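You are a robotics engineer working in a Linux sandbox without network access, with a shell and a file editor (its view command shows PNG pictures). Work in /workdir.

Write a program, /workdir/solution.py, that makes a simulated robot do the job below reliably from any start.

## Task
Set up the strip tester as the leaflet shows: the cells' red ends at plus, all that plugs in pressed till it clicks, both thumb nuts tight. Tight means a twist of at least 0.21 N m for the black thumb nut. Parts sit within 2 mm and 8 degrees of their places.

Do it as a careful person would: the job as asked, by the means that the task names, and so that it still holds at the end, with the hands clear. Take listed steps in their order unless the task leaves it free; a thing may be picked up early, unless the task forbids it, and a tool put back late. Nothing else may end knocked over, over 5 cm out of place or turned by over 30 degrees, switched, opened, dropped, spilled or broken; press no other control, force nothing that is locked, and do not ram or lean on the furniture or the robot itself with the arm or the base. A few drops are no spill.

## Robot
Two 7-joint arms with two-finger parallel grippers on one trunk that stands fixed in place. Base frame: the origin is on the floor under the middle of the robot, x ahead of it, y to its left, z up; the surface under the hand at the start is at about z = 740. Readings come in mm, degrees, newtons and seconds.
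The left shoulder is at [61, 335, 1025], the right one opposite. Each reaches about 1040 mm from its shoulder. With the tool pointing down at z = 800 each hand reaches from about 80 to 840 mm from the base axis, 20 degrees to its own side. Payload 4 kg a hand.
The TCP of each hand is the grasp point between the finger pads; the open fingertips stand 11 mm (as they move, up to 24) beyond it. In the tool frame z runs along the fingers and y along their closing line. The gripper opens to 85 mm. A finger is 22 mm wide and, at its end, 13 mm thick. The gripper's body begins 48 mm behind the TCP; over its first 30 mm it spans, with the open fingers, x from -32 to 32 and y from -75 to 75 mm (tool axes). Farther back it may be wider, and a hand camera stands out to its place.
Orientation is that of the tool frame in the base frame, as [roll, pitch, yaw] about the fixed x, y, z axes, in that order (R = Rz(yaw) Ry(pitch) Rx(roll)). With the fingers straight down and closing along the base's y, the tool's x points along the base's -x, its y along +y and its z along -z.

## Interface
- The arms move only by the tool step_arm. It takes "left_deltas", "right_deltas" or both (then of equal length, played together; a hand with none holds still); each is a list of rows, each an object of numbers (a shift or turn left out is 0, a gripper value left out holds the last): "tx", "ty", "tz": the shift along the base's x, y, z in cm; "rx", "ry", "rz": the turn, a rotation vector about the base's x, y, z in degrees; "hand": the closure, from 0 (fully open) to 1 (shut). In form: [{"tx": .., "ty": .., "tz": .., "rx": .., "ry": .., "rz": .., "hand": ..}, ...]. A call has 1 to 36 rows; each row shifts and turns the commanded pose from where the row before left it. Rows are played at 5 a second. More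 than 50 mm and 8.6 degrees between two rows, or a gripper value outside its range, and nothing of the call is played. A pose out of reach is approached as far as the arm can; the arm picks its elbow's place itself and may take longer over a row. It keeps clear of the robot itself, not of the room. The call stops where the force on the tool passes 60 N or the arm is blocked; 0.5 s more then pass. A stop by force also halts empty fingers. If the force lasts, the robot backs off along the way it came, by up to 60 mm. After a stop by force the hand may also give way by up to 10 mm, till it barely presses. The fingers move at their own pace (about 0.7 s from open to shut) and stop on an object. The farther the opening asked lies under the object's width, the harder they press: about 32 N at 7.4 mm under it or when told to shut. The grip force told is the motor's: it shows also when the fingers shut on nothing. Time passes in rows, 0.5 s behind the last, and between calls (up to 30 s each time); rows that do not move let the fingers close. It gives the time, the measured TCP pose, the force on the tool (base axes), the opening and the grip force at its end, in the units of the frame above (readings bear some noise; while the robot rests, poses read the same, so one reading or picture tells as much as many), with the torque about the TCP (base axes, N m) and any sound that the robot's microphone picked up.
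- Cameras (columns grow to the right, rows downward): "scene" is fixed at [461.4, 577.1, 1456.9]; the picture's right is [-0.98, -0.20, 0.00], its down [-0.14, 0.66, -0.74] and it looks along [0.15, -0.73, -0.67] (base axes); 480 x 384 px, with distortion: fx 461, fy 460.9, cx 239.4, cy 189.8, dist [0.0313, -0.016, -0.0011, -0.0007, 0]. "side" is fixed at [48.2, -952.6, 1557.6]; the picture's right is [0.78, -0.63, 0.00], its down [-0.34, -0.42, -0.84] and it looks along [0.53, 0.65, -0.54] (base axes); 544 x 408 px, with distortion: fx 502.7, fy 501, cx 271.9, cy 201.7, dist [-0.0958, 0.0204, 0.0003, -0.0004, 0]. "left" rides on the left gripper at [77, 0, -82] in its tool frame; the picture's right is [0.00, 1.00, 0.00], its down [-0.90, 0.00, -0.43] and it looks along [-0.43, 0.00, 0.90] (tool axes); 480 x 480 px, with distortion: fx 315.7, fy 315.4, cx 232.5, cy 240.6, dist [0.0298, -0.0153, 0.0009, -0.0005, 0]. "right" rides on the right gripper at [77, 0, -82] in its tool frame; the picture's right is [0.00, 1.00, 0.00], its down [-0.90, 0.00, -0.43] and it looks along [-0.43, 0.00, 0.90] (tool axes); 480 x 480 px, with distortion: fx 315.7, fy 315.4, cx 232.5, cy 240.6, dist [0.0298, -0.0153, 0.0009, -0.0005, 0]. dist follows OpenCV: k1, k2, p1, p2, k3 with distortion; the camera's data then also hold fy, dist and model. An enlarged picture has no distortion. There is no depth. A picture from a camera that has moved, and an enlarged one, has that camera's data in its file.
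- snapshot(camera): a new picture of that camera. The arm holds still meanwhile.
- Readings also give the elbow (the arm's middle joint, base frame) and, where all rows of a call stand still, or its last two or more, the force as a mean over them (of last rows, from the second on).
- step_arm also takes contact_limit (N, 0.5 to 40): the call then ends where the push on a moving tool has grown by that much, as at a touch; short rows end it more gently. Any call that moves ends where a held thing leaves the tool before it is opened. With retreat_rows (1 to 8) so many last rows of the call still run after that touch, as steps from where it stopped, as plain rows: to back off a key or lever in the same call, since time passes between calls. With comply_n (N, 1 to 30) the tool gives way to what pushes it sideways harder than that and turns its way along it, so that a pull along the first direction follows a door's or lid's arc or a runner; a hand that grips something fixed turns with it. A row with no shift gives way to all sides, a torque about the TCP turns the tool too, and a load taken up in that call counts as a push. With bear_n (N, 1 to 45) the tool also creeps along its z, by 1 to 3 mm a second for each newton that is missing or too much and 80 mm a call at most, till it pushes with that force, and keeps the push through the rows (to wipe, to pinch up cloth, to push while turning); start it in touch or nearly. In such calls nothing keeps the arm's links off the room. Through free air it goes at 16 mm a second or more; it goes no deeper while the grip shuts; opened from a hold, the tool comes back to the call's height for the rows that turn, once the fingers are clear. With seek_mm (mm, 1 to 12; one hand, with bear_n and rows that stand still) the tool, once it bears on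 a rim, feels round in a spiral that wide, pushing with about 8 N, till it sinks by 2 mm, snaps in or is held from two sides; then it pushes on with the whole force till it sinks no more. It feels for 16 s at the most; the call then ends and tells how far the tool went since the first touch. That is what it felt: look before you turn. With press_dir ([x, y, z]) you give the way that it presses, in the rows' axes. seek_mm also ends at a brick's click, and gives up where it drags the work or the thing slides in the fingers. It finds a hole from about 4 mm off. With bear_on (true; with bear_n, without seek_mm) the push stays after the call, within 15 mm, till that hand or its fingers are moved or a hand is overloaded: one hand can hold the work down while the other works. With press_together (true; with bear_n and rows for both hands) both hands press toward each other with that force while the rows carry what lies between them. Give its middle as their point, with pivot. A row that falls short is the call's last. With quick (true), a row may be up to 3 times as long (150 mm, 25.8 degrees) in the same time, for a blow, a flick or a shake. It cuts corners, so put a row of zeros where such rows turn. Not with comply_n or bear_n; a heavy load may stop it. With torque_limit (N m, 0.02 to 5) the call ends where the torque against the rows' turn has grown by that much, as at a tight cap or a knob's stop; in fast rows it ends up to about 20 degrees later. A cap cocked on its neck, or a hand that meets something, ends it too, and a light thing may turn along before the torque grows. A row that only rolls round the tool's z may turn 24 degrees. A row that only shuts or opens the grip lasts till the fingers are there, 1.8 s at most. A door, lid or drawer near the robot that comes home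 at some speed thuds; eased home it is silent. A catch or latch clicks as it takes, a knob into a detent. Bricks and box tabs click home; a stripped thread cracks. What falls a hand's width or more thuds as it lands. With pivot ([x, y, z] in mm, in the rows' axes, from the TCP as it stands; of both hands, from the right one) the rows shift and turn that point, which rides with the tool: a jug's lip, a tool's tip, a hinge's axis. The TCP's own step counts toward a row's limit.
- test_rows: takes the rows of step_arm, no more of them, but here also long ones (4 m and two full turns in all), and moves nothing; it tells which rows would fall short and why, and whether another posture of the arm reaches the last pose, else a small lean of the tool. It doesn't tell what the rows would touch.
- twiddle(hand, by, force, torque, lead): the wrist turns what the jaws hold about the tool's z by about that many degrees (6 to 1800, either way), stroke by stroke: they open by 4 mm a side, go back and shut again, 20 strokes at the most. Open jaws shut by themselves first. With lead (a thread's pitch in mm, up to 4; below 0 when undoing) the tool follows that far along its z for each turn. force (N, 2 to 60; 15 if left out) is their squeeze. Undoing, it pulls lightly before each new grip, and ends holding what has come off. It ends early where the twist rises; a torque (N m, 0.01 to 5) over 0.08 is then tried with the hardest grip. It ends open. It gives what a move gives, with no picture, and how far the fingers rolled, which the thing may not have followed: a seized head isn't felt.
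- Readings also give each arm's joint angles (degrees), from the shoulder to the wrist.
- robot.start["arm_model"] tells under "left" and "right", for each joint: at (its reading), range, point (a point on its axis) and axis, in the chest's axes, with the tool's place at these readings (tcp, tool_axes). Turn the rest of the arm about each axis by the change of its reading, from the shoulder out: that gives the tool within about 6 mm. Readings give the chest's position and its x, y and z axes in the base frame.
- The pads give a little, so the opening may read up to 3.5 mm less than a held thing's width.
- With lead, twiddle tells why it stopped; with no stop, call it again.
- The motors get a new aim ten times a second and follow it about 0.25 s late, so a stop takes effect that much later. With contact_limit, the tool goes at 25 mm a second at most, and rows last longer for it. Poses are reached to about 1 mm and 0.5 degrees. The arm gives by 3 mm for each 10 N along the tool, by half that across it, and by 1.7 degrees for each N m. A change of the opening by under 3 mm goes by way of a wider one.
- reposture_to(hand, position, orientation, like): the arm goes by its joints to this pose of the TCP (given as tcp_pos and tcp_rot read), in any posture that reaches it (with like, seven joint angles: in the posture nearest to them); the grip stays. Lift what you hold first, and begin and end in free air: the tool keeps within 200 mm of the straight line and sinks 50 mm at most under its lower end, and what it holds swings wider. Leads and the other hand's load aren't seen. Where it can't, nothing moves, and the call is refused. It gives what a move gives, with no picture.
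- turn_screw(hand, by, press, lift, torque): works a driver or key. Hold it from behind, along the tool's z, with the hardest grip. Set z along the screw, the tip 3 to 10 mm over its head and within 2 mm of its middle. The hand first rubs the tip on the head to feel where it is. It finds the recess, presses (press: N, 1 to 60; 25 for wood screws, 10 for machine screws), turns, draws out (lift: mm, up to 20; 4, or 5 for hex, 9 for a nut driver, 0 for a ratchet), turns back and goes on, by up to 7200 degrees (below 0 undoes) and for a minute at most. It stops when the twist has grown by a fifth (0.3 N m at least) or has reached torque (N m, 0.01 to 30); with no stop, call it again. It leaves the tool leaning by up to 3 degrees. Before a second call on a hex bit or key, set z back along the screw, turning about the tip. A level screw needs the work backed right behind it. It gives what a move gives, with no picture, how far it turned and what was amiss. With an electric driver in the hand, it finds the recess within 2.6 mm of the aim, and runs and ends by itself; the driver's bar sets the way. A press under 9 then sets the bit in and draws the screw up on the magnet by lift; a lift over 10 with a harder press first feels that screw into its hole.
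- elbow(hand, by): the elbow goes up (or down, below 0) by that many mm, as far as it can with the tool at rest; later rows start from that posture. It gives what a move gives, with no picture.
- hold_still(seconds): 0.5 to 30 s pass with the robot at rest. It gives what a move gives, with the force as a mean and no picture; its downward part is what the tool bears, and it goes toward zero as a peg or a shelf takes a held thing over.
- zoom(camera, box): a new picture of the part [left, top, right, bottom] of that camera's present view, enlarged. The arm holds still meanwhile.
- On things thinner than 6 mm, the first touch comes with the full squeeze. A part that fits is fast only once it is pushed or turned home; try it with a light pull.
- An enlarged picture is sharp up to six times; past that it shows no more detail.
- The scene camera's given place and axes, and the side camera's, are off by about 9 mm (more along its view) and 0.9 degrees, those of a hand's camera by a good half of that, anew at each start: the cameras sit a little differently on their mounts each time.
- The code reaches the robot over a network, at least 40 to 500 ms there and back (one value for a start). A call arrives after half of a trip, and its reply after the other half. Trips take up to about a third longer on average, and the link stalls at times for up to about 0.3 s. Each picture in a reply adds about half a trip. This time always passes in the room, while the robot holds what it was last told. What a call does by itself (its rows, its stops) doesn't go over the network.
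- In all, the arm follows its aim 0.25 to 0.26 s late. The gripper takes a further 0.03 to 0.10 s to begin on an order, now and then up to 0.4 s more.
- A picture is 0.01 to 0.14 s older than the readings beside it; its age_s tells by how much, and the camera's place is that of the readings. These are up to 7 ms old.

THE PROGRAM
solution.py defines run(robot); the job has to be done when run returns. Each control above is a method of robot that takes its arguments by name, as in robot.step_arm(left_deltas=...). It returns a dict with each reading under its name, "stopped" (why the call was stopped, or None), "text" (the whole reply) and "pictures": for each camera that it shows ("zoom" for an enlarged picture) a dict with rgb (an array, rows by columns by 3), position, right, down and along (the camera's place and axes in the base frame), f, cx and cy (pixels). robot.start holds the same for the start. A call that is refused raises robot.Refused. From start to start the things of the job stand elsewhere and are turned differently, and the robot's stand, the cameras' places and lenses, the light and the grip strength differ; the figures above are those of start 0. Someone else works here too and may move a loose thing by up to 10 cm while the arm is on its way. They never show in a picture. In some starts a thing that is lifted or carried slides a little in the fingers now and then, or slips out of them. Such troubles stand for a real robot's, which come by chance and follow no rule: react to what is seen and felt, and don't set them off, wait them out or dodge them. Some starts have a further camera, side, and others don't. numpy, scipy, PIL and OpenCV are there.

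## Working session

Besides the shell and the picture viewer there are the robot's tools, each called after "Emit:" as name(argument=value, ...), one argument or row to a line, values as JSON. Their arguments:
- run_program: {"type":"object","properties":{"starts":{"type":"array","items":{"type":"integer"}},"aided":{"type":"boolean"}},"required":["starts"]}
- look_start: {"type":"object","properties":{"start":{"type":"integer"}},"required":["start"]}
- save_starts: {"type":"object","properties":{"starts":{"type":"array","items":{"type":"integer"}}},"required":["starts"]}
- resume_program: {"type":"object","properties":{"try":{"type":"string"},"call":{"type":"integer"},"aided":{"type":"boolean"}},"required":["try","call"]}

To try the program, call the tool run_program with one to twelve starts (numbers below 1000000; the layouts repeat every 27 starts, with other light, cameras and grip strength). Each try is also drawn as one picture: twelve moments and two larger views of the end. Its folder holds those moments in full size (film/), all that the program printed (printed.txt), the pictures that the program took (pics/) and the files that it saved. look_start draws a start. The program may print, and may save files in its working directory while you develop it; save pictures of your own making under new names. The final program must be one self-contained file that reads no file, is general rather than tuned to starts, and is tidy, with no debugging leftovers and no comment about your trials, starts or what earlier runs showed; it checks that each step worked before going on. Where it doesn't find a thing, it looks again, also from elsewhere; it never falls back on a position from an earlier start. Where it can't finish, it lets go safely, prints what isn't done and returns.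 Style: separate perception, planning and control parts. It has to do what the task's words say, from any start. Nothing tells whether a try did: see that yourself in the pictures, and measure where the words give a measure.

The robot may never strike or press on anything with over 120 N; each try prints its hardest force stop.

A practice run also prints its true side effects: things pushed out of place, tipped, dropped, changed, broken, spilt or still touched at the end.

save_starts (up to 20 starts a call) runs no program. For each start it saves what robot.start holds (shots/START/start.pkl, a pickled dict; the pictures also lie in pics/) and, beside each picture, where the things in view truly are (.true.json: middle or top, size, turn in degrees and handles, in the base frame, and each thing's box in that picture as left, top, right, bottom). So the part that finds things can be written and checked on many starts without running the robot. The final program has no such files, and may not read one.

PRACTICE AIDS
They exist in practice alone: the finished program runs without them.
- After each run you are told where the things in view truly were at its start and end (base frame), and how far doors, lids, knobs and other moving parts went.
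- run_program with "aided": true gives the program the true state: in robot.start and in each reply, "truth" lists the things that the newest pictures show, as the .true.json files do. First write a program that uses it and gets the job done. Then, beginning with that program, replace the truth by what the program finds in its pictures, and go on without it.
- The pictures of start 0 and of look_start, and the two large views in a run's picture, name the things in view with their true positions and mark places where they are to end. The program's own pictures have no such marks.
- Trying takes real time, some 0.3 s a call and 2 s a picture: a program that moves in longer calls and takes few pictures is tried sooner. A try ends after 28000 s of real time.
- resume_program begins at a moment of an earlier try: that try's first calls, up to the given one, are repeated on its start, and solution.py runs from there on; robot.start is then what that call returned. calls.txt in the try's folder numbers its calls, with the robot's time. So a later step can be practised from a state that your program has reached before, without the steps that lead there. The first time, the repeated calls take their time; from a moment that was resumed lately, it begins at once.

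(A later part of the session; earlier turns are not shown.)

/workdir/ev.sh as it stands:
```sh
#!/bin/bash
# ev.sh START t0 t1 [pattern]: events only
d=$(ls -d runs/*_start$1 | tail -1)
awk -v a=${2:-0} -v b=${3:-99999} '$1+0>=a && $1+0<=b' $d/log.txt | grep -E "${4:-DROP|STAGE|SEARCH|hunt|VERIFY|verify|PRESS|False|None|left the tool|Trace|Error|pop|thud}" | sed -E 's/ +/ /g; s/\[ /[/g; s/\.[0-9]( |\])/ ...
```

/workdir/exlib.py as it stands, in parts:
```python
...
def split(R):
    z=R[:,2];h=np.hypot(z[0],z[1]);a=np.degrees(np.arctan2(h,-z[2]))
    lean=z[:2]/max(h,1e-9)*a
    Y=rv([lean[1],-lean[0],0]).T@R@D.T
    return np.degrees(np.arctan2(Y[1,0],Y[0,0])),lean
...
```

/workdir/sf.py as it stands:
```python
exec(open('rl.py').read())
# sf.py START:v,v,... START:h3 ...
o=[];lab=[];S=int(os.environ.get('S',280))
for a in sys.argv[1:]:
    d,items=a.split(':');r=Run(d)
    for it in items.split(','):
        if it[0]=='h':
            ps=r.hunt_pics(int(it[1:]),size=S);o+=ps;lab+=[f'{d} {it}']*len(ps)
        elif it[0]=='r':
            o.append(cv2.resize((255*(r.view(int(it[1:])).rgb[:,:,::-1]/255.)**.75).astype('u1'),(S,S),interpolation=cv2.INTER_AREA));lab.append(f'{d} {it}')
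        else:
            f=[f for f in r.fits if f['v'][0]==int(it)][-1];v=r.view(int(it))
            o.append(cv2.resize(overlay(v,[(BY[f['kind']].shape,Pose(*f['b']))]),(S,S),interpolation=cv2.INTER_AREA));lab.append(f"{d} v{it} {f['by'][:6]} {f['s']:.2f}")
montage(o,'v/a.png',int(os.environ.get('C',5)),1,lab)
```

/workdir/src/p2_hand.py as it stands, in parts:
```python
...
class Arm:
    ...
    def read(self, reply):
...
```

View /workdir/v/a.png

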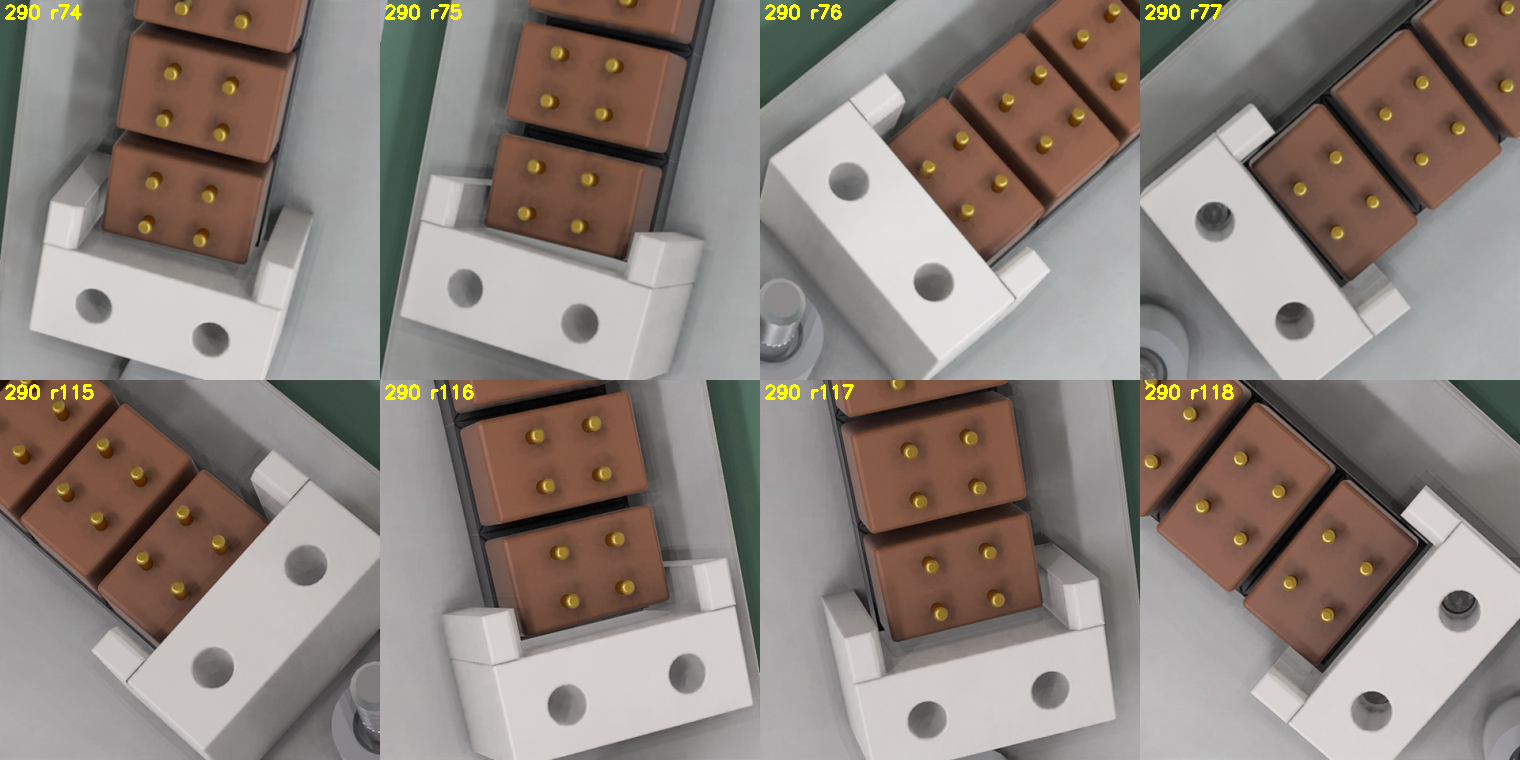

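```bash
cd /workdir && cat > st_give.py <<'EOF'
import glob,re,sys
import numpy as np
np.set_printoptions(suppress=True,precision=1,linewidth=200)
pat=re.compile(r'^\s*([\d.]+)\s+\. (\w+) (\w) (\d+) \[(.*?)\] y(-?\d+) l\[(.*?)\] e \[(.*?)\] ([\d.]+) F \[(.*?)\] T \[(.*?)\] w([\d.]+)/(\d+) sw\d+(.*)')
rows=[]
for d in sorted(glob.glob('runs/02[3-9]_start*')):
    try:L=open(d+'/log.txt').read().splitlines()
    except: continue
    M=[m for m in map(pat.match,L) if m]
    for m,n in zip(M,M[1:]):
        f=lambda s:np.array(s.split(),float)
        F=f(m[10]);e=f(m[8])
        if np.linalg.norm(F)>4 and 'STOP' not in m[14] and m[2] in sys.argv[1].split(','):
            rows.append((np.linalg.norm(F),d[5:8],d[14:],m[1],m[2],f(m[7]),'e',e,'F',F,m[14].strip()[:22],'->',n[2],f(n[8]),f(n[10]),'STOP' in n[14]))
rows.sort(key=lambda r:r[0])
print(len(rows))
for r in rows[::max(1,len(rows)//45)]: print(*r[1:])
EOF
python3 st_give.py slide,lower; python3 st_give.py seek
```

```text
139
024 216 227.5 lower [ 6. 43.] e [0.3 0.  1.1] F [2.  2.8 2.2] contact_limit=4 -> seek [ 5.7 -0.5  5.5] [-3.7 12.8 16.9] False
024 216 169.8 lower [ 6. 44.] e [0.2 0.8 3.4] F [0.8 0.6 4.1] contact_limit=4 -> seek [ 2.8  1.3 -2.8] [ 3.8  3.1 -0.1] True
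024 192 933.3 slide [0. 0.] e [-0.1  0.   4. ] F [-0.7 -1.3  4.7] contact_limit=8 -> release [-0.4  0.9 -0.4] [-0.9  0.2  0.3] False
025 226 1255.3 slide [0. 9.] e [0. 0. 4.] F [-1.8 -1.2  4.8] contact_limit=8 -> release [ 0.6  1.3 -0.1] [-0.5  0.6 -0.2] False
025 232 823.7 slide [0. 2.] e [0.  0.1 4. ] F [-1.7 -1.3  4.9] contact_limit=8 -> release [ 0.1 -0.7 -0.5] [0.5 0.5 0.3] False
026 279 1110.2 slide [0. 1.] e [-0.1  0.   4. ] F [0.6 0.7 5.5] contact_limit=8 -> release [-1.4 -1.3 -1.2] [ 0.7 -0.1 -0.4] False
026 279 1035.2 slide [  0. -12.] e [0. 0. 4.] F [-2.8  1.6  4.8] contact_limit=8 -> release [ 1.9 -0.2  0.3] [-0.7  0.2  0.3] False
025 230 850.9 slide [ 0. -1.] e [-0.1  0.   4. ] F [-1.1  0.3  5.9] contact_limit=8 -> release [-0.7 -3.2 -0.6] [-0.8  0.1  0.6] False
026 278 1040.3 slide [ 1. -1.] e [0. 0. 4.] F [-0.7 -1.8  5.8] contact_limit=8 -> release [ 1.4 -1.3 -0.7] [0.  0.  0.4] False
026 289 859.0 slide [ 0. -1.] e [-0.1  0.1  4.2] F [-3.   0.9  5.4] contact_limit=8 -> release [-0.5  0.5 -0.8] [-0.3 -0.2  0.3] False
025 226 566.7 slide [19. -5.] e [0.9 0.6 6.4] F [-2.   0.8  6. ] contact_limit=11 -> slide [-3.1 -0.4 -4.4] [0.1 0.  0.5] False
023 187 1206.3 slide [0. 0.] e [0.1 0.  4. ] F [-3.4 -1.7  5.6] contact_limit=8 -> release [-0.5 -0.2 -0.4] [-0.5 -0.1 -0.8] False
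026 291 1011.5 slide [  0. -10.] e [ 0.  -0.1  5.2] F [-0.9 -0.2  6.9] contact_limit=8 -> release [-0.1  0.4 -2.9] [ 0.1  0.7 -0.4] False
023 185 1235.8 slide [0. 1.] e [0.  0.1 4. ] F [-2.6 -2.6  6. ] contact_limit=8 -> release [ 0.4  0.8 -0.6] [-0.1 -0.7  0.3] False
026 270 1374.8 slide [ 0. 12.] e [-0.1  0.1  4.7] F [-2.8 -1.2  6.5] contact_limit=8 -> release [ 0.8 -0.2 -0.5] [-0.1  0.1  0. ] False
025 232 782.3 slide [ 0. -1.] e [0.  0.1 4.7] F [-2.2 -1.5  6.7] contact_limit=8 -> release [ 0.3 -0.  -0.7] [ 0.2 -0.1 -0.3] False
023 182 1246.2 slide [ 0. -2.] e [-0.1  0.   4.3] F [-1.8  0.3  7.1] contact_limit=8 -> release [-0.3  0.2 -0.6] [ 0.5 -0.7  1.1] False
024 216 1505.8 slide [20.  5.] e [0.3 0.7 6.1] F [-1.4 -1.6  7.1] contact_limit=11 -> slide [-1.4 -0.5 -4.6] [-0.4  0.4 -0.5] False
024 216 2081.1 slide [ 7. 33.] e [ 0.2 -0.1  7.7] F [0.7 1.7 7.6] contact_limit=16 -> slide [-1.  -1.2 -6.1] [-0.4  0.2  0.2] False
024 192 1014.2 slide [0. 9.] e [0. 0. 4.] F [-2.5 -2.3  7.1] contact_limit=8 -> release [ 0.5  0.3 -0.8] [0.6 0.4 0.1] False
024 211 398.8 slide [10.  0.] e [1.1 0.7 6.7] F [-2.1  1.5  7.8] contact_limit=11 -> slide [-0.2 -2.2 -4.4] [-0.1  0.2 -0.1] False
024 216 195.9 slide [20.  5.] e [0.6 0.2 6.2] F [-3.2 -1.1  7.8] contact_limit=11 -> slide [-2.  -1.9 -4.1] [-0.4  0.5 -0.4] False
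024 216 308.2 slide [20.  5.] e [0.6 0.  7.4] F [-2.7 -1.3  8.2] contact_limit=11 -> slide [-2.2  1.1 -5.3] [ 0.4 -0.5 -0.5] False
025 217 980.6 slide [11.  1.] e [0.  0.3 7.5] F [-3.3 -2.8  8.1] contact_limit=16  HEAR -> release [-0.9 -0.9 -4.2] [ 0.   0.1 -0.3] False
024 216 1255.7 slide [ 8. 23.] e [0.4 0.1 7.7] F [-2.8 -0.5  8.9] contact_limit=16 -> slide [-0.6 -0.3 -6.6] [ 0.  -1.2 -0.4] False
024 216 1358.7 slide [ 6. 30.] e [0.3 0.2 7.7] F [-0.9 -0.4  9.5] contact_limit=16 -> slide [-0.1 -1.3 -3.4] [ 0.4  0.1 -0.3] False
025 243 237.5 slide [ 7. 43.] e [0.3 0.1 8.1] F [-0.5 -0.2  9.6] contact_limit=16 -> slide [-0.7 -0.8 -5.9] [-0.5  0.3  0.5] False
024 216 973.0 slide [ 6. 41.] e [0.3 0.5 8.6] F [-0.9  0.1 10. ] contact_limit=16 -> slide [-1.5 -0.6 -5.5] [ 0.  -0.4 -0.5] False
026 290 895.1 slide [  0. -30.] e [ 0.8 -1.9  7.9] F [-1.1 -2.3 11. ] contact_limit=11  HEAR -> slide [-0.7  3.2 -5.5] [ 0.1  0.2 -0.6] False
026 290 924.8 slide [ 0. 20.] e [-0.2 -0.9  9.2] F [-3.2 -3.1 11.9] contact_limit=18  HEAR -> slide [-1.3 -0.6 -5.8] [-0.3  0.1 -0.5] False
026 270 370.0 slide [19.  5.] e [-1.6 -0.4 10.8] F [-6.6 -2.7 12.4] contact_limit=18 -> slide [-0.4 -0.4 -7.4] [-0.1  0.3  0. ] False
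025 243 1045.5 slide [ 6. 30.] e [0.9 0.3 9.4] F [ 3.6  2.8 13.9] contact_limit=16 -> slide [ -4.1  -4.3 -12. ] [ 0.6 -0.1 -0.4] False
025 229 824.2 slide [ 0. 11.] e [0.  0.1 9.6] F [-3.7 -3.8 13.8] contact_limit=16 -> slide [-0.5 -0.5 -5.1] [-0.4  0.5 -1. ] False
026 270 572.0 slide [ 6. 21.] e [0.8 1.  9.5] F [ 3.2  6.3 14.3] contact_limit=16 -> release [ -3.7  -5.9 -14.1] [ 0.  -0.5 -0.6] False
024 216 1163.1 slide [ 6. 42.] e [1.  0.6 8.8] F [ 2.1  4.7 15.2] contact_limit=16 -> slide [ -4.7  -4.  -12.9] [-0.3  0.6  0.6] False
025 243 716.3 slide [ 8. 30.] e [ 0.4 -0.6 10.2] F [-1.6 -1.3 16.2] contact_limit=16 -> slide [ -3.6  -0.8 -14.3] [-0.2 -0.5 -0.3] False
025 243 397.8 slide [ 8. 32.] e [ 1.1 -0.8  9.8] F [-0.1 -1.7 16.5] contact_limit=16 -> slide [ -5.6  -0.9 -13.4] [-0.6 -0.1  0.2] False
025 243 1074.9 slide [ 6. 30.] e [1.3 0.7 9.5] F [ 4.1  6.1 15. ] contact_limit=16 -> slide [ -5.   -6.4 -15.4] [-0.8 -1.2 -0.5] False
024 216 1082.2 slide [ 6. 42.] e [0.8 0.5 9.8] F [ 2.2  4.2 16.1] contact_limit=16 -> slide [ -4.5  -4.1 -12.8] [0.  0.3 0.5] False
024 216 955.5 slide [ 6. 43.] e [-0.  -0.2 10. ] F [-3.5  0.8 16.7] contact_limit=16 -> slide [ -1.9  -2.6 -11.7] [ 0.2 -0.5 -0.4] False
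025 243 517.7 slide [ 6. 42.] e [0.7 0.3 8.9] F [-2.3  2.9 17.1] contact_limit=16 -> slide [ -3.   -3.5 -13.7] [ 0.1 -0.8 -1. ] False
024 216 874.0 slide [ 6. 31.] e [-0.5 -0.1 10.2] F [-3.9  0.7 17.2] contact_limit=16 -> slide [ -0.4  -5.6 -14. ] [-0.6 -0.1  0.3] False
024 216 1339.4 slide [ 6. 33.] e [0.9 1.7 8.3] F [ 1.3 10.8 14.2] contact_limit=16 -> slide [ -2.2 -12.5 -11.7] [-0.4 -0.4  0.4] False
024 211 1218.1 slide [  0. -39.] e [-0.7  0.3 10.2] F [-2.2  7.5 16.7] contact_limit=16 -> slide [ -5.4   0.3 -10.5] [-0.4  0.5 -0.5] False
026 270 249.2 slide [ 8. 45.] e [ 0.3 -1.  10.2] F [-3.1 -2.3 18.2] contact_limit=16 -> release [ -4.3  -2.  -14.6] [ 0.1 -0.1  0.1] False
025 243 266.4 slide [ 7. 42.] e [ 0.2 -0.5  9.6] F [-6.7 -0.5 18. ] contact_limit=16 -> slide [ -1.4  -2.7 -11.3] [-0.1  0.1  0. ] False
024 216 247.9 slide [ 4. 44.] e [ 5.9 -5.3 11.9] F [ 1.4  8.9 24.9] contact_limit=16 -> slide [ -3.1  -8.6 -21.6] [ 0.8 -1.4  1.8] False
63
026 282 514.4 seek [0. 0.] e [ 0.5  0.4 -8.5] F [ 1.1 -0.4  5.6] bear_n=10 seek_mm=4 -> release [-2.4 -0.4 -4.2] [ 0.9 -0.6 -0.3] False
026 273 310.7 seek [  0. -20.] e [-0.8  1.9 -8.5] F [ 0.7 -3.1  5.1] bear_n=10 seek_mm=4 -> release [-2.2  3.3 -5.1] [-1.  -0.6 -0.4] False
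024 216 755.5 seek [ 5. 32.] e [ 0.1 -1.7 -4.6] F [0.7 2.7 6.7] bear_n=10 seek_mm=4 -> slide [ 0.5 -0.   9.3] [-4.7  1.9 15.8] False
026 285 509.8 seek [  2. -22.] e [ -0.7   2.6 -14.3] F [-1.2 -0.9  7.2] bear_n=10 seek_mm=4 -> release [-0.9  2.5 -6.3] [-0.3 -0.2 -1.1] False
025 217 494.3 seek [ 28. -17.] e [-0.7  0.8 -7.9] F [1.5 0.1 7.4] bear_n=10 seek_mm=4 -> release [-3.2  1.5 -4.7] [ 0.2  0.7 -0.2] False
025 222 352.5 seek [0. 0.] e [-1.3 -1.8 -9.4] F [-0.5  0.2  7.6] bear_n=10 seek_mm=4 -> release [-1.8  0.1 -2. ] [ 0.3 -0.1 -0.2] False
025 223 610.8 seek [ 11. -19.] e [-1.1  0.3 -8.3] F [4.2 0.8 6.5] bear_n=10 seek_mm=4 -> release [-3.6 -0.2 -5.9] [-0.7  0.2 -0.3] False
025 243 426.0 seek [ 8. 33.] e [-0.7 -2.  -0.8] F [2.  1.5 7.5] bear_n=10 seek_mm=4 -> slide [-0.1 -0.2  9.7] [-0.4  0.8 15.2] False
024 216 953.8 seek [ 6. 42.] e [-0.6 -1.7  0. ] F [-0.4  1.3  8. ] bear_n=10 seek_mm=4 -> slide [-0.  -0.2 10. ] [-3.5  0.8 16.7] False
025 243 829.4 seek [ 6. 29.] e [ 0.1  0.3 -1. ] F [-1.5 -1.   8.3] bear_n=10 seek_mm=4 -> slide [ 0.2 -0.5  9.7] [-2.7 -1.5 16. ] False
025 243 594.1 seek [ 7. 29.] e [-0.3 -2.  -5.5] F [-0.9  0.6  8.7] bear_n=10 seek_mm=4 -> slide [-0.1 -0.5 10. ] [-3.9  0.5 15.8] False
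024 216 728.5 seek [ 7. 32.] e [-0.7 -1.1 -1.7] F [-4.3  1.   7.6] bear_n=10 seek_mm=4 -> slide [-0.6 -0.5  9.5] [-7.2 -0.3 16.5] False
025 226 394.5 seek [ 1. 31.] e [-2.   1.  -9.8] F [ 0.2 -1.6  9. ] bear_n=10 seek_mm=4 -> release [-2.8 -0.3 -5. ] [-0.8  0.4  0.4] False
025 243 515.6 seek [ 6. 42.] e [-0.6 -1.  -0.6] F [1.7 3.7 8.3] bear_n=10 seek_mm=4 -> slide [0.7 0.3 8.9] [-2.3  2.9 17.1] False
024 216 1161.3 seek [ 6. 42.] e [-0.9 -0.5 -0.5] F [6.  4.7 5.6] bear_n=10 seek_mm=4 -> slide [1.  0.6 8.8] [ 2.1  4.7 15.2] False
024 205 309.4 seek [ 0. 21.] e [ 0.1 -1.4 -8.3] F [0.4 5.9 7.4] bear_n=10 seek_mm=4 -> release [-1.5 -6.3 -4.7] [ 0.7 -0.1  0. ] False
024 216 1782.2 seek [ 7. 31.] e [-1.3 -0.3 -0.4] F [-1.3 -1.6  9.4] bear_n=10 seek_mm=4 -> slide [ 0.1 -0.7 10.3] [-4.  -1.9 17.3] False
024 216 1436.2 seek [ 6. 29.] e [ 0.1  1.4 -0.5] F [ 1.4 -3.8  8.8] bear_n=10 seek_mm=4 -> slide [ 0.3 -1.2 10.4] [-2.6 -4.9 16.5] False
024 216 844.5 seek [ 6. 31.] e [-0.3 -1.  -0.2] F [-2.2  2.5  9.1] bear_n=10 seek_mm=4 -> slide [-0.1 -0.1 10.1] [-6.   1.6 16. ] False
024 216 1080.4 seek [ 6. 42.] e [-1.1 -0.6  0. ] F [5.8 4.5 6.4] bear_n=10 seek_mm=4 -> slide [0.8 0.5 9.8] [ 2.2  4.2 16.1] False
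025 243 624.4 seek [ 7. 30.] e [-0.5 -1.3 -0.6] F [-2.3  1.3  9.4] bear_n=10 seek_mm=4 -> slide [-0.5 -0.4 10.2] [-2.8  0.5 16.3] False
024 211 1216.3 seek [  0. -39.] e [-4.5 -4.8 -6.3] F [3.1 4.7 8.3] bear_n=10 seek_mm=4 -> slide [-0.7  0.3 10.2] [-2.2  7.5 16.7] False
024 216 872.2 seek [ 6. 31.] e [ 0.  -1.4 -2.2] F [-3.1  2.6  9.2] bear_n=10 seek_mm=4 -> slide [-0.5 -0.1 10.2] [-3.9  0.7 17.2] False
025 243 960.6 seek [ 5. 31.] e [-0.3 -1.1 -0.4] F [-0.7  2.4  9.8] bear_n=10 seek_mm=4 -> slide [ 0.2 -0.2 10.1] [-4.6  1.7 16.9] False
024 216 1678.3 seek [ 6. 31.] e [-0.5  1.  -0.1] F [ 1.2 -6.6  7.7] bear_n=10 seek_mm=4 -> slide [ 0.2 -1.7 10.6] [-2.8 -8.2 16.4] False
025 243 1043.4 seek [ 6. 30.] e [-0.9 -0.8 -0.6] F [6.6 3.5 7. ] bear_n=10 seek_mm=4 -> slide [0.9 0.3 9.4] [ 3.6  2.8 13.9] False
025 218 641.6 seek [ 9. -2.] e [ 1.2 -1.1 -7.9] F [7.2 3.9 6.2] bear_n=10 seek_mm=4 -> release [-2.  -3.6 -5.7] [-0.3 -0.4 -0.8] False
025 243 264.4 seek [ 7. 41.] e [ 0.  -0.2 -0.5] F [-2.   1.  10.2] bear_n=10 seek_mm=4 -> slide [ 0.2 -0.5  9.6] [-6.7 -0.5 18. ] False
026 270 247.2 seek [ 8. 45.] e [-1.8 -0.8 -3.9] F [ 0.2 -1.8 10.3] bear_n=10 seek_mm=4 -> slide [ 0.3 -1.  10.2] [-3.1 -2.3 18.2] False
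024 192 760.1 seek [ 3. 12.] e [-1.2  0.  -7.7] F [-3.  -0.9 10. ] bear_n=10 seek_mm=4 -> release [ 0.  -1.6 -5.7] [-0.6 -0.1  0.3] False
025 243 1267.9 seek [ 6. 32.] e [-0.7 -1.1 -0.5] F [1.2 4.8 9.3] bear_n=10 seek_mm=4 -> slide [ 0.8  0.5 10. ] [-1.2  5.5 18.2] False
024 216 1809.2 seek [ 6. 29.] e [-0.2  0.8 -0.4] F [-1.1 -5.6  8.9] bear_n=10 seek_mm=4 -> slide [-0.2 -1.8 10.5] [-2.8 -5.5 15.6] False
026 282 561.4 seek [0. 1.] e [ -0.8  -0.3 -56.5] F [-3.5  1.4  9.9] bear_n=10 seek_mm=4 -> release [-0.8 -1.6 -4.8] [ 0.2 -0.4  0.2] False
024 216 1705.2 seek [ 8. 30.] e [-1.6 -0.1 -0.8] F [ 3.  -2.3  9.9] bear_n=10 seek_mm=4 -> slide [ 0.4 -0.7 10.6] [-0.9 -3.2 18.5] False
024 216 467.6 seek [ 6. 41.] e [ 0.1 -0.5 -0.5] F [-4.   1.4  9.8] bear_n=10 seek_mm=4 -> slide [-0.6 -0.1 10.2] [-6.1  0.2 16.6] False
025 243 395.8 seek [ 8. 32.] e [-2.  -0.8 -0.3] F [ 4.  -0.7  9.9] bear_n=10 seek_mm=4 -> slide [ 1.1 -0.8  9.8] [-0.1 -1.7 16.5] False
024 216 1583.0 seek [ 6. 29.] e [-0.2  1.2 -0.1] F [-0.6 -6.3  8.7] bear_n=10 seek_mm=4 -> slide [ 0.  -1.9 10.8] [-3.1 -7.3 16.7] False
024 216 495.1 seek [ 6. 42.] e [-0.1 -0.4 -0.5] F [-2.7  1.1 10.4] bear_n=10 seek_mm=4 -> slide [-0.3 -0.7 10.3] [-5.7  1.7 18.4] False
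024 216 1556.3 seek [ 6. 30.] e [-0.3  0.7 -0.3] F [-1.4 -5.7  9.1] bear_n=10 seek_mm=4 -> slide [-0.1 -1.7 11.1] [-3.5 -6.2 15. ] False
024 216 1234.2 seek [ 8. 23.] e [-2.  -1.1 -0.4] F [ 6.3 -2.4  8.6] bear_n=10 seek_mm=4 -> slide [ 0.8 -0.4 10.3] [ 4.9 -2.  15.1] False
024 211 752.0 seek [0. 0.] e [-0.2 -0.9 -8. ] F [0.  7.6 7.9] bear_n=10 seek_mm=4 -> release [-1.5 -7.2 -5.1] [ 0.6  0.2 -0.5] False
026 290 370.0 seek [  1. -30.] e [-2.5  1.  -0.3] F [ 9.7 -2.3  5.1] bear_n=10 seek_mm=4 -> slide [ 1.7 -0.  31.5] [ 0.4 -0.4 -0.8] True
024 216 362.7 seek [ 5. 43.] e [-0.4 -0.6  0.2] F [5.3 6.6 7.4] bear_n=10 seek_mm=4 -> slide [0.6 0.8 9.9] [ 3.6  6.4 15.2] False
024 197 374.3 seek [  1. -10.] e [-1.9 -1.8 -9.5] F [6.8 4.2 8.3] bear_n=10 seek_mm=4 -> release [-5.6 -5.2 -5. ] [ 0.1 -1.   0.3] False
025 243 1186.1 seek [ 5. 31.] e [ 0.1 -0.8 -5.6] F [1.5 8.6 7.6] bear_n=10 seek_mm=4 -> slide [0.4 0.9 9. ] [-1.   6.9 15. ] False
025 243 714.2 seek [ 8. 30.] e [-1.  -1.2 -1.9] F [ 1.2 -2.3 11.3] bear_n=10 seek_mm=4 -> slide [ 0.4 -0.6 10.2] [-1.6 -1.3 16.2] False
026 270 696.8 seek [ 7. 30.] e [-1.5 -0.1 -7.9] F [10.9  1.4  4.2] bear_n=10 seek_mm=4 -> release [-5.3  0.3 -6.6] [-0.1  0.1  0.2] False
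024 216 1885.4 seek [ 8. 32.] e [-2.2 -1.2  0. ] F [ 9.2 -0.9  7.4] bear_n=10 seek_mm=4 -> slide [ 1.5 -0.2 10.1] [ 4.8 -2.  16. ] False
025 243 1072.8 seek [ 7. 30.] e [-1.3 -1.2  0. ] F [7.4 6.4 7.1] bear_n=10 seek_mm=4 -> slide [1.3 0.7 9.5] [ 4.1  6.1 15. ] False
025 218 596.9 seek [ 1. 32.] e [ -0.7   0.1 -23.6] F [-9.3  1.1  7.7] bear_n=10 seek_mm=4 -> release [ 2.7 -5.3 -2.9] [-1.  -0.5 -0.4] False
024 216 159.8 seek [ 6. 42.] e [ 0.6  2.2 -1.5] F [-0.8 -7.7  9.5] bear_n=10 seek_mm=4 -> slide [-0.2 -2.4 10.6] [-1.9 -8.7 15.1] False
026 270 570.1 seek [ 6. 21.] e [-0.4 -0.9 -2.4] F [6.9 7.5 7.1] bear_n=10 seek_mm=4 -> slide [0.8 1.  9.5] [ 3.2  6.3 14.3] False
026 291 544.8 seek [ 5. 20.] e [ -0.7  -1.7 -39.6] F [-5.   4.  11.3] bear_n=10 seek_mm=4 -> release [-1.7 -5.3 -7.2] [-0.4 -0.3 -0.2] False
024 216 1337.6 seek [ 6. 33.] e [-0.8 -3.2 -0.5] F [ 4.6 11.1  5.7] bear_n=10 seek_mm=4 -> slide [0.9 1.7 8.3] [ 1.3 10.8 14.2] False
024 216 637.1 seek [ 7. 31.] e [-1.  -2.8 -5.9] F [10.5  7.   4.5] bear_n=10 seek_mm=4 -> slide [1.6 1.1 8.4] [ 7.   6.2 12.2] False
024 216 1462.9 seek [ 9. 29.] e [-2.1  0.1  0. ] F [10.5 -6.4  6.5] bear_n=10 seek_mm=4 -> slide [ 1.8 -1.4  9.8] [ 3.6 -6.7 16.7] False
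024 192 603.0 seek [0. 1.] e [-0.2 -1.2 -9. ] F [-0.5 10.8  9. ] bear_n=10 seek_mm=4 -> release [  0.4 -10.8  -3.8] [ 0.7  0.1 -1.1] False
026 290 566.8 seek [ 5. 21.] e [  0.4  -0.9 -34.1] F [ 1.6 12.9  6.1] bear_n=10 seek_mm=4 -> release [ 1.5 -7.7 -6.7] [0.2 0.6 0. ] False
025 243 1155.5 seek [ 6. 31.] e [-1.1 -1.2 -0.4] F [10.7  8.1  6. ] bear_n=10 seek_mm=4 -> slide [1.7 1.2 8.9] [ 7.2  6.2 13.8] False
025 230 694.7 seek [32. 30.] e [-1.3  0.3 -8. ] F [ 3.1 13.6  6.9] bear_n=10 seek_mm=4 -> release [  1.7 -11.2 -10.2] [ 0.  -0.4 -0.6] False
024 216 1051.8 seek [ 6. 42.] e [-1.1 -0.8 -0.3] F [11.6  9.3  5.3] bear_n=10 seek_mm=4 -> slide [1.8 1.6 8.8] [ 8.3  8.1 15.6] False
023 181 798.4 seek [23. -6.] e [-0.5  1.1 -7.8] F [16.1 -3.8  4.8] bear_n=10 seek_mm=4 -> release [-6.6  2.7 -8.4] [ 0.7 -0.8 -0.8] False
024 216 245.8 seek [ 3. 43.] e [ 5.7 -0.5  5.5] F [-3.7 12.8 16.9] bear_n=10 seek_mm=4  H -> slide [ 5.9 -5.3 11.9] [ 1.4  8.9 24.9] False
```

```bash
cd /workdir && export OMP_NUM_THREADS=1 OPENBLAS_NUM_THREADS=1 && S=380 C=4 python3 sf.py 282:72,73,74,r75,r76,r77,r78,r79; grep -m1 "find v" runs/026_start282/log.txt | cut -c1-1500
```

```text
  50.7  find v0+12 30.9s <red lamp [ 680.7 -222.7  753.5] t0 h-4 s0.90> <spacer sleeve [ 493.0 -362.0  756.5] t0 h-2 s0.84> <green lamp [ 422.1 -103.5  753.5] t0 h1 s0.79> <sample strip [ 484.5 -124.7  754.9] t0 h-89 s0.79> <thumb nut [ 555.0 -229.3  747.5] t0 h-1 s0.78> <end stop [637.9 317.9 756.0] t0 h5 s0.78> <thumb nut [ 634.3 -322.4  747.5] t0 h-0 s0.78> <relay [ 393.2 -325.4  758.4] t0 h48 s0.75> <end stop [725.8 233.5 756.0] t0 h35 s0.75> <cell [ 400.7 -208.3  748.7] t3 h-70 s0.75> <probe block [633.5 162.0 752.5] t0 h120 s0.75> <spacer sleeve [534.2 -78.3 756.5] t0 h1 s0.74> <probe block [538.8 266.2 752.5] t0 h131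 s0.72> <cell [ 498.7 -253.2  752.1] t2 h-90 s0.72> <press plate [484.3 100.1 756.0] t3 h90 s0.71> <probe block [420.6 187.1 752.5] t0 h134 s0.71> <probe block [399.3   9.4 752.5] t0 h103 s0.68> <probe block [374.6 -42.9 752.5] t0 h133 s0.67> <probe block [387.9  96.6 752.5] t0 h71 s0.62> <fuse [ 384.8 -267.9  752.3] t0 h72 s0.60>
```

View /workdir/v/a.png

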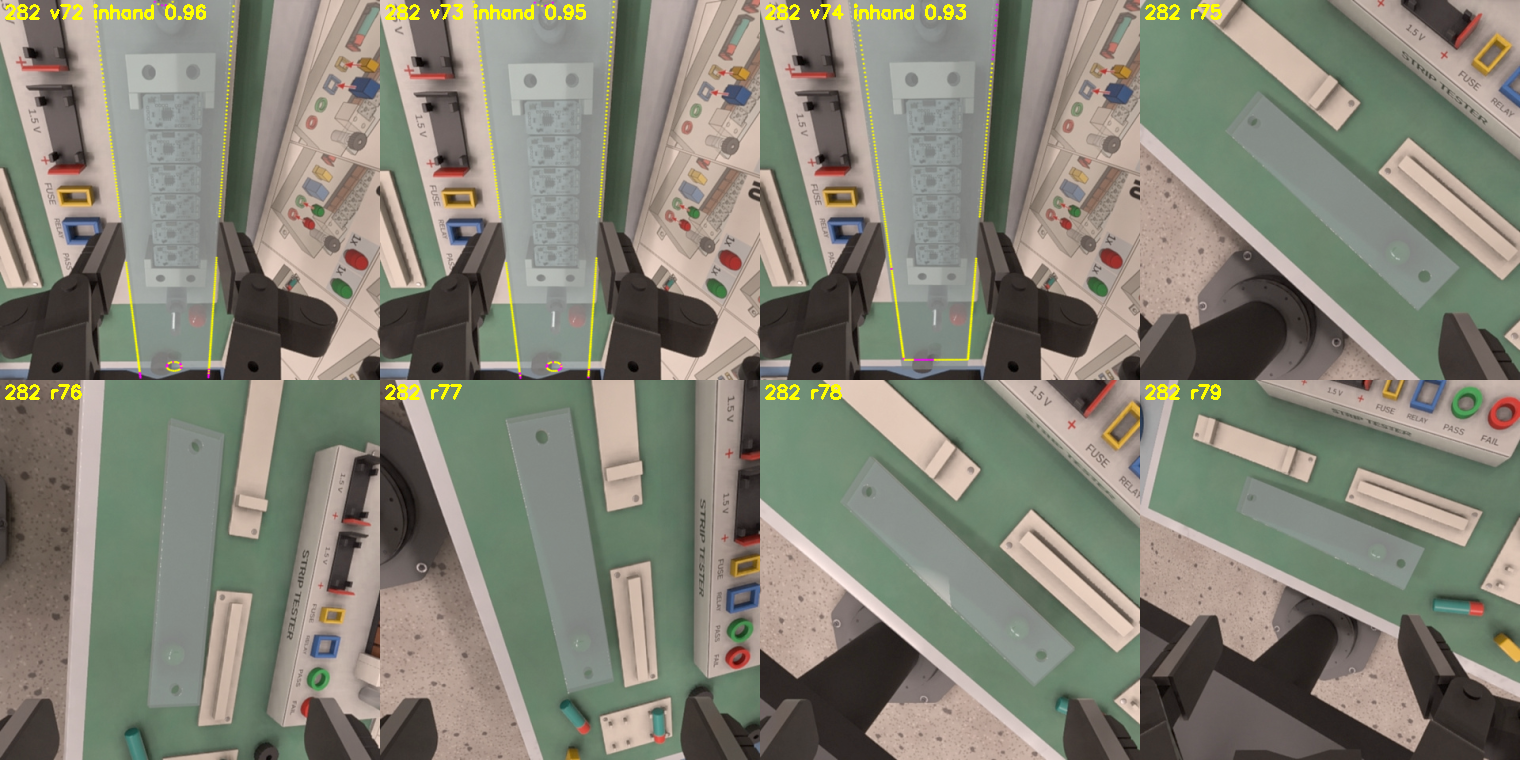

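```bash
cd /workdir && ./ev.sh 285 850 1800 "TAKE|SEARCH|hunt|VERIFY|verify|PRESS|False|None|left the tool|Trace|Error|pop|thud|SET_DOWN|inhand" 190 | head -110
```

```text
 865 TAKE <move 1 L <cell [599 -105 751] t1 h-90 s0.71> pick [599 -105 773] y90 l[0 0] w14 to [681 149 784] fit>
 886 ~ inhand cell v64 s1.00 [-0 -0 -0][-0 3 -0]
 902 TAKE <move 17 L <cell [574 -49 746] t3 h-6 s0.50> pick [575 -46 769] y69 l[0 0] w52 to None STAGE>
 938 . slide L 4 [575 -45 781] y69 l[0 0] e [-1 2 -25] 0 F [0 0 0] T [1 1 -2] w0.1/32 sw21 STOP:stopped in row 3 (left hand): the held thing left the tool; the commanded pose is now the meas
 938 SEARCH cell [575 -45 756]
 951 hunt#0 v67+4 r160 11s <cell [582 -53 747] t135 h8 s0.69>
 975 hunt#1 v71+4 r12 8s <cell [582 -53 747] t60 h7 s0.90>
 975 TAKE <move 12 L <cell [582 -53 747] t60 h7 s0.90> pick [594 -51 770] y-173 l[-10 -1] w14 to [510 130 747] STAGE>
1003 SET_DOWN L <cell [-7 0 25] t170 h-0 s0.69> [510 130 747]
1011 ~ inhand cell v76 s1.00 [0 -0 0][0 1 0]
1017 TAKE <move 1 L <cell [509 129 747] t0 h-150 s1.00> pick [509 129 768] y30 l[0 0] w14 to [681 215 784] fit>
1033 . travel L 12 [669 209 833] y86 l[0 0] e [-11 -6 -2] 4 F [-0 0 0] T [1 -1 1] w0.0/32 sw26 -1,57,-30,61,27,69,68 STOP:stopped in row 12 (left hand): the held thing left the tool; the com
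1036 SEARCH cell [669 209 839]
1036 VERIFY <cell [681 215 784] t0 h-90 s1.00>
1049 ~ verify cell v78 s0.09 c0.00 [0 -0 0][0 -0 0]
1049 verify -> False
1062 hunt#2 v82+4 r160 12s <cell [628 187 748] t3 h-111 s0.71>
1087 hunt#3 v86+4 r12 10s <cell [627 186 748] t42 h-111 s0.87>
1087 TAKE <move 10 L <cell [627 186 748] t42 h-111 s0.87> pick [621 184 771] y71 l[14 4] w14 to [681 215 784] fit>
1116 . take L 1 [624 183 777] y71 l[15 4] e [2 -0 6] 0 F [-0 -1 0] T [0 0 -3] w0.0/32 sw25 STOP:stopped in row 1 (left hand): the held thing left the tool; the commanded pose is now the meas
1119 SEARCH cell [627 186 748]
1133 hunt#4 v91+4 r160 12s <cell [636 184 747] t42 h-103 s0.68> <cell [678 148 796] t15 h-93 s0.31>
1158 hunt#5 v95+4 r12 10s <cell [636 184 747] t60 h-102 s0.90>
1158 take -> None
1158 TAKE <move 15 L <cell [636 184 747] t60 h-102 s0.90> pick [622 187 767] y168 l[15 -3] w50 to None STAGE>
1202 . slide L 4 [623 188 777] y168 l[15 -3] e [0 1 -25] 0 F [-0 0 1] T [2 5 2] w0.2/32 sw9 STOP:stopped in row 3 (left hand): the held thing left the tool; the commanded pose is now the mea
1202 SEARCH cell [629 187 754]
1219 hunt#6 v100+4 r160 12s <cell [642 159 747] t0 h-91 s0.76> <cell [676 148 800] t42 h-90 s0.45>
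1247 hunt#7 v104+4 r12 10s <cell [642 161 747] t60 h-90 s0.85>
1247 TAKE <move 15 L <cell [642 161 747] t60 h-90 s0.85> pick [633 161 770] y180 l[0 0] w50 to None STAGE>
1290 . slide L 4 [632 160 785] y180 l[0 0] e [-1 -0 -21] 0 F [1 -0 1] T [-3 4 1] w0.0/30 sw12 STOP:stopped in row 3 (left hand): the held thing left the tool; the commanded pose is now the m
1290 SEARCH cell [633 160 761]
1304 hunt#8 v109+4 r160 13s <cell [642 160 748] t5 h-91 s0.70> <cell [677 149 797] t161 h-91 s0.42>
1330 hunt#9 v113+4 r12 10s <cell [642 158 747] t0 h-90 s0.87>
1330 TAKE <move 15 L <cell [642 158 747] t0 h-90 s0.87> pick [633 158 770] y180 l[0 0] w50 to None STAGE>
1368 . take L 1 [636 157 778] y180 l[0 0] e [3 -1 7] 0 F [-0 0 1] T [-3 1 0] w0.0/32 sw8 STOP:stopped in row 1 (left hand): the held thing left the tool; the commanded pose is now the measur
1370 SEARCH cell [642 158 747]
1384 hunt#10 v118+4 r160 11s <cell [639 166 747] t60 h-90 s0.52> <cell [677 147 799] t16 h-90 s0.49>
1410 hunt#11 v122+4 r12 11s <cell [639 166 747] t60 h-90 s0.79>
1410 take -> None
1410 TAKE <move 17 R <cell [639 166 747] t60 h-90 s0.79> pick [625 166 766] y-0 l[30 0] w50 to None STAGE>
1457 . take R 1 [623 167 771] y0 l[30 0] e [-1 1 6] 0 F [-1 0 0] T [0 3 -1] w0.0/32 sw12 STOP:stopped in row 1 (right hand): the held thing left the tool; the commanded pose is now the measu
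1459 SEARCH cell [639 166 747]
1475 hunt#12 v127+4 r160 12s <cell [642 167 747] t0 h-90 s0.72> <cell [677 147 797] t35 h-90 s0.42>
1499 hunt#13 v131+4 r12 11s <cell [642 166 747] t30 h-90 s0.83>
1499 take -> None
1499 TAKE <move 22 L <cell [642 166 747] t30 h-90 s0.83> pick [633 166 770] y180 l[0 0] w50 to None STAGE>
1548 SEARCH cell [642 166 747]
1562 hunt#14 v136+4 r160 12s <cell [640 125 748] t4 h-90 s0.63>
1588 hunt#15 v140+4 r12 11s <cell [640 124 747] t0 h-89 s0.85>
1588 take -> None
1588 TAKE <move 22 L <cell [640 124 747] t0 h-89 s0.85> pick [625 124 767] y-179 l[15 0] w50 to None STAGE>
1630 . slide L 3 [625 126 781] y180 l[15 0] e [-1 2 -16] 0 F [-0 -0 1] T [-4 1 1] w0.0/30 sw9 STOP:stopped in row 3 (left hand): the held thing left the tool; the commanded pose is now the m
1633 SEARCH cell [631 125 786]
1647 hunt#16 v145+4 r160 12s <cell [638 117 747] t30 h-91 s0.65>
1674 hunt#17 v149+4 r12 11s <cell [638 117 747] t14 h-90 s0.88>
1674 TAKE <move 21 L <cell [638 117 747] t14 h-90 s0.88> pick [623 117 767] y180 l[15 0] w52 to None STAGE>
1715 . take L 1 [626 115 774] y-179 l[16 0] e [2 -2 7] 0 F [-0 0 0] T [1 -2 1] w0.0/29 sw7 STOP:stopped in row 1 (left hand): the held thing left the tool; the commanded pose is now the meas
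1717 SEARCH cell [638 117 747]
1731 hunt#18 v154+4 r160 12s <cell [642 110 748] t8 h-90 s0.73> <cell [678 145 796] t16 h-90 s0.47>
1757 hunt#19 v158+4 r12 10s <cell [642 112 747] t15 h-90 s0.88>
1757 take -> None
```

```bash
cd /workdir && ./ev.sh 288 330 1300 "TAKE|SEARCH|hunt|VERIFY|verify|PRESS|False|None|left the tool|Trace|Error|pop|thud|SET_DOWN|inhand" 190 | head -70
```

```text
 345 ~ inhand block v51 s0.85 [-0 -0 0][-0 0 -0]
 354 TAKE <move 11 R <block [580 -100 749] t90 h0 s1.00> pick [580 -116 766] y-90 l[0 50] w30 to [400 175 740] STAGE>
 383 hunt#2 v54+4 r12 11s <block [580 -100 749] t90 h0 s0.90>
 383 take -> None
 383 TAKE <move 11 R <block [580 -100 749] t90 h0 s0.90> pick [580 -117 766] y-90 l[0 50] w30 to [400 175 740] STAGE>
 413 SET_DOWN R <block [-2 0 24] t140 h90 s0.62> [400 175 740]
 422 ~ inhand block v59 s0.88 [0 0 1][0 1 -0]
 427 TAKE <move 2 L <block [399 174 752] t0 h90 s1.00> pick [395 174 774] y-180 l[0 0] w30 to [659 162 775] fit>
 452 ~ inhand block v61 s0.67 [0 -0 0][-0 -0 -0]
 462 TAKE <move 0 L <stop [645 361 756] t0 h-21 s0.80> pick [645 361 770] y159 l[0 0] w48 to [659 40 774] fit>
 482 ~ inhand stop v64 s0.16 [-0 0 -0][0 1 -0]
 482 SET_DOWN L <stop [-0 0 14] t180 h-0 s1.00> None
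 503 hunt#3 v65+4 r35 11s <stop [584 -134 756] t0 h-90 s0.99>
 503 TAKE <move 0 L <stop [584 -134 756] t0 h-90 s0.99> pick [584 -132 769] y90 l[0 -10] w48 to [659 40 774] fit>
 530 ~ inhand stop v70 s0.94 [-0 -0 1][-0 -0 -0]
 540 TAKE <move 0 L <stop [688 280 756] t0 h-135 s0.71> pick [691 283 773] y-135 l[0 0] w48 to [659 179 774] fit>
 562 ~ inhand stop v73 s0.97 [-0 -0 0][-0 0 -0]
 572 TAKE <move 26 L <strip [514 14 744] t11 h-88 s0.77> pick [516 -53 764] y-88 l[0 0] w34 to None STAGE>
 610 SET_DOWN L <strip [67 -0 19] t169 h180 s0.83> None
 614 . travel L 17 [555 159 840] y-88 l[0 0] e [-21 -137 43] 0 F [1 5 0] T [-46 17 0] w0.0/18 sw20 37,43,31,88,-25,56,-92 STOP:stopped in row 11 (left hand): the held thing left the tool; th
 616 SEARCH strip [553 153 845]
 629 hunt#4 v76+4 r160 38s <strip [697 103 797] t143 h-90 s0.42> <strip [696 157 798] t143 h-90 s0.39> <strip [697 76 798] t144 h-88 s0.36>
 672 hunt#5 v80+4 r12 20s <strip [689 90 798] t117 h-91 s0.43>
 672 examine -> False
 703 hunt#6 v84+4 r12 20s <strip [695 127 787] t107 h90 s0.55> <strip [695 128 787] t107 h90 s0.55> <strip [687 132 793] t110 h89 s0.43>
 703 examine -> False
 739 hunt#7 v88+4 r160 34s <strip [344 75 747] t92 h-89 s0.36> <strip [345 65 750] t92 h-89 s0.36>
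 781 hunt#8 v92+4 r12 14s <strip [340 69 751] t118 h-90 s0.38> <strip [340 71 751] t118 h-90 s0.38> <strip [340 83 750] t122 h-90 s0.37>
 781 examine -> False
 807 hunt#9 v96+4 r12 14s
 807 examine -> False
 833 hunt#10 v100+4 r160 38s <strip [734 181 752] t98 h90 s0.37>
 874 hunt#11 v104+4 r12 17s <strip [736 165 753] t109 h90 s0.42> <strip [736 166 753] t109 h90 s0.41> <strip [737 201 752] t110 h90 s0.39>
 874 examine -> False
 904 hunt#12 v108+4 r160 35s <strip [481 27 766] t130 h-90 s0.31>
 944 hunt#13 v112+4 r12 15s <strip [482 34 763] t113 h-90 s0.43> <strip [482 34 763] t113 h-90 s0.43> <strip [482 34 763] t113 h-90 s0.43>
 944 examine -> False
 971 hunt#14 v116+4 r160 37s <strip [733 -71 753] t96 h90 s0.38> <strip [735 99 753] t131 h-90 s0.35> <strip [735 119 753] t131 h-90 s0.35>
1013 hunt#15 v120+4 r12 15s <strip [736 -50 752] t104 h90 s0.46> <strip [736 -70 752] t104 h90 s0.46> <strip [736 -74 752] t104 h90 s0.45>
1013 examine -> False
1040 hunt#16 v124+4 r12 17s <strip [737 104 751] t110 h90 s0.41>
1040 examine -> False
1069 hunt#17 v128+4 r160 33s <strip [348 496 755] t86 h-90 s0.41> <strip [348 511 755] t86 h-90 s0.41> <strip [348 448 754] t86 h-90 s0.40>
1111 hunt#18 v132+4 r12 13s <strip [340 478 751] t118 h-90 s0.38> <strip [340 472 751] t118 h-90 s0.38> <strip [340 499 751] t118 h-90 s0.35>
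1111 examine -> False
1139 hunt#19 v136+4 r12 13s <strip [340 494 751] t119 h-90 s0.41> <strip [340 521 751] t119 h-90 s0.39>
1139 examine -> False
1167 hunt#20 v140+4 r160 34s
1209 hunt#21 v144+4 r160 33s <strip [415 -282 754] t119 h-90 s0.37> <strip [417 -306 773] t115 h-89 s0.31>
1248 hunt#22 v148+4 r12 13s <strip [413 -306 760] t115 h89 s0.53> <strip [411 -278 755] t119 h-90 s0.42>
1248 examine -> False
1272 hunt#23 v152+4 r12 13s <strip [415 -285 767] t123 h-91 s0.40>
1272 examine -> False
1296 hunt#24 v156+4 r160 33s <strip [732 -69 753] t87 h90 s0.39> <strip [732 -87 753] t87 h90 s0.38> <strip [732 -101 753] t87 h90 s0.37>
```

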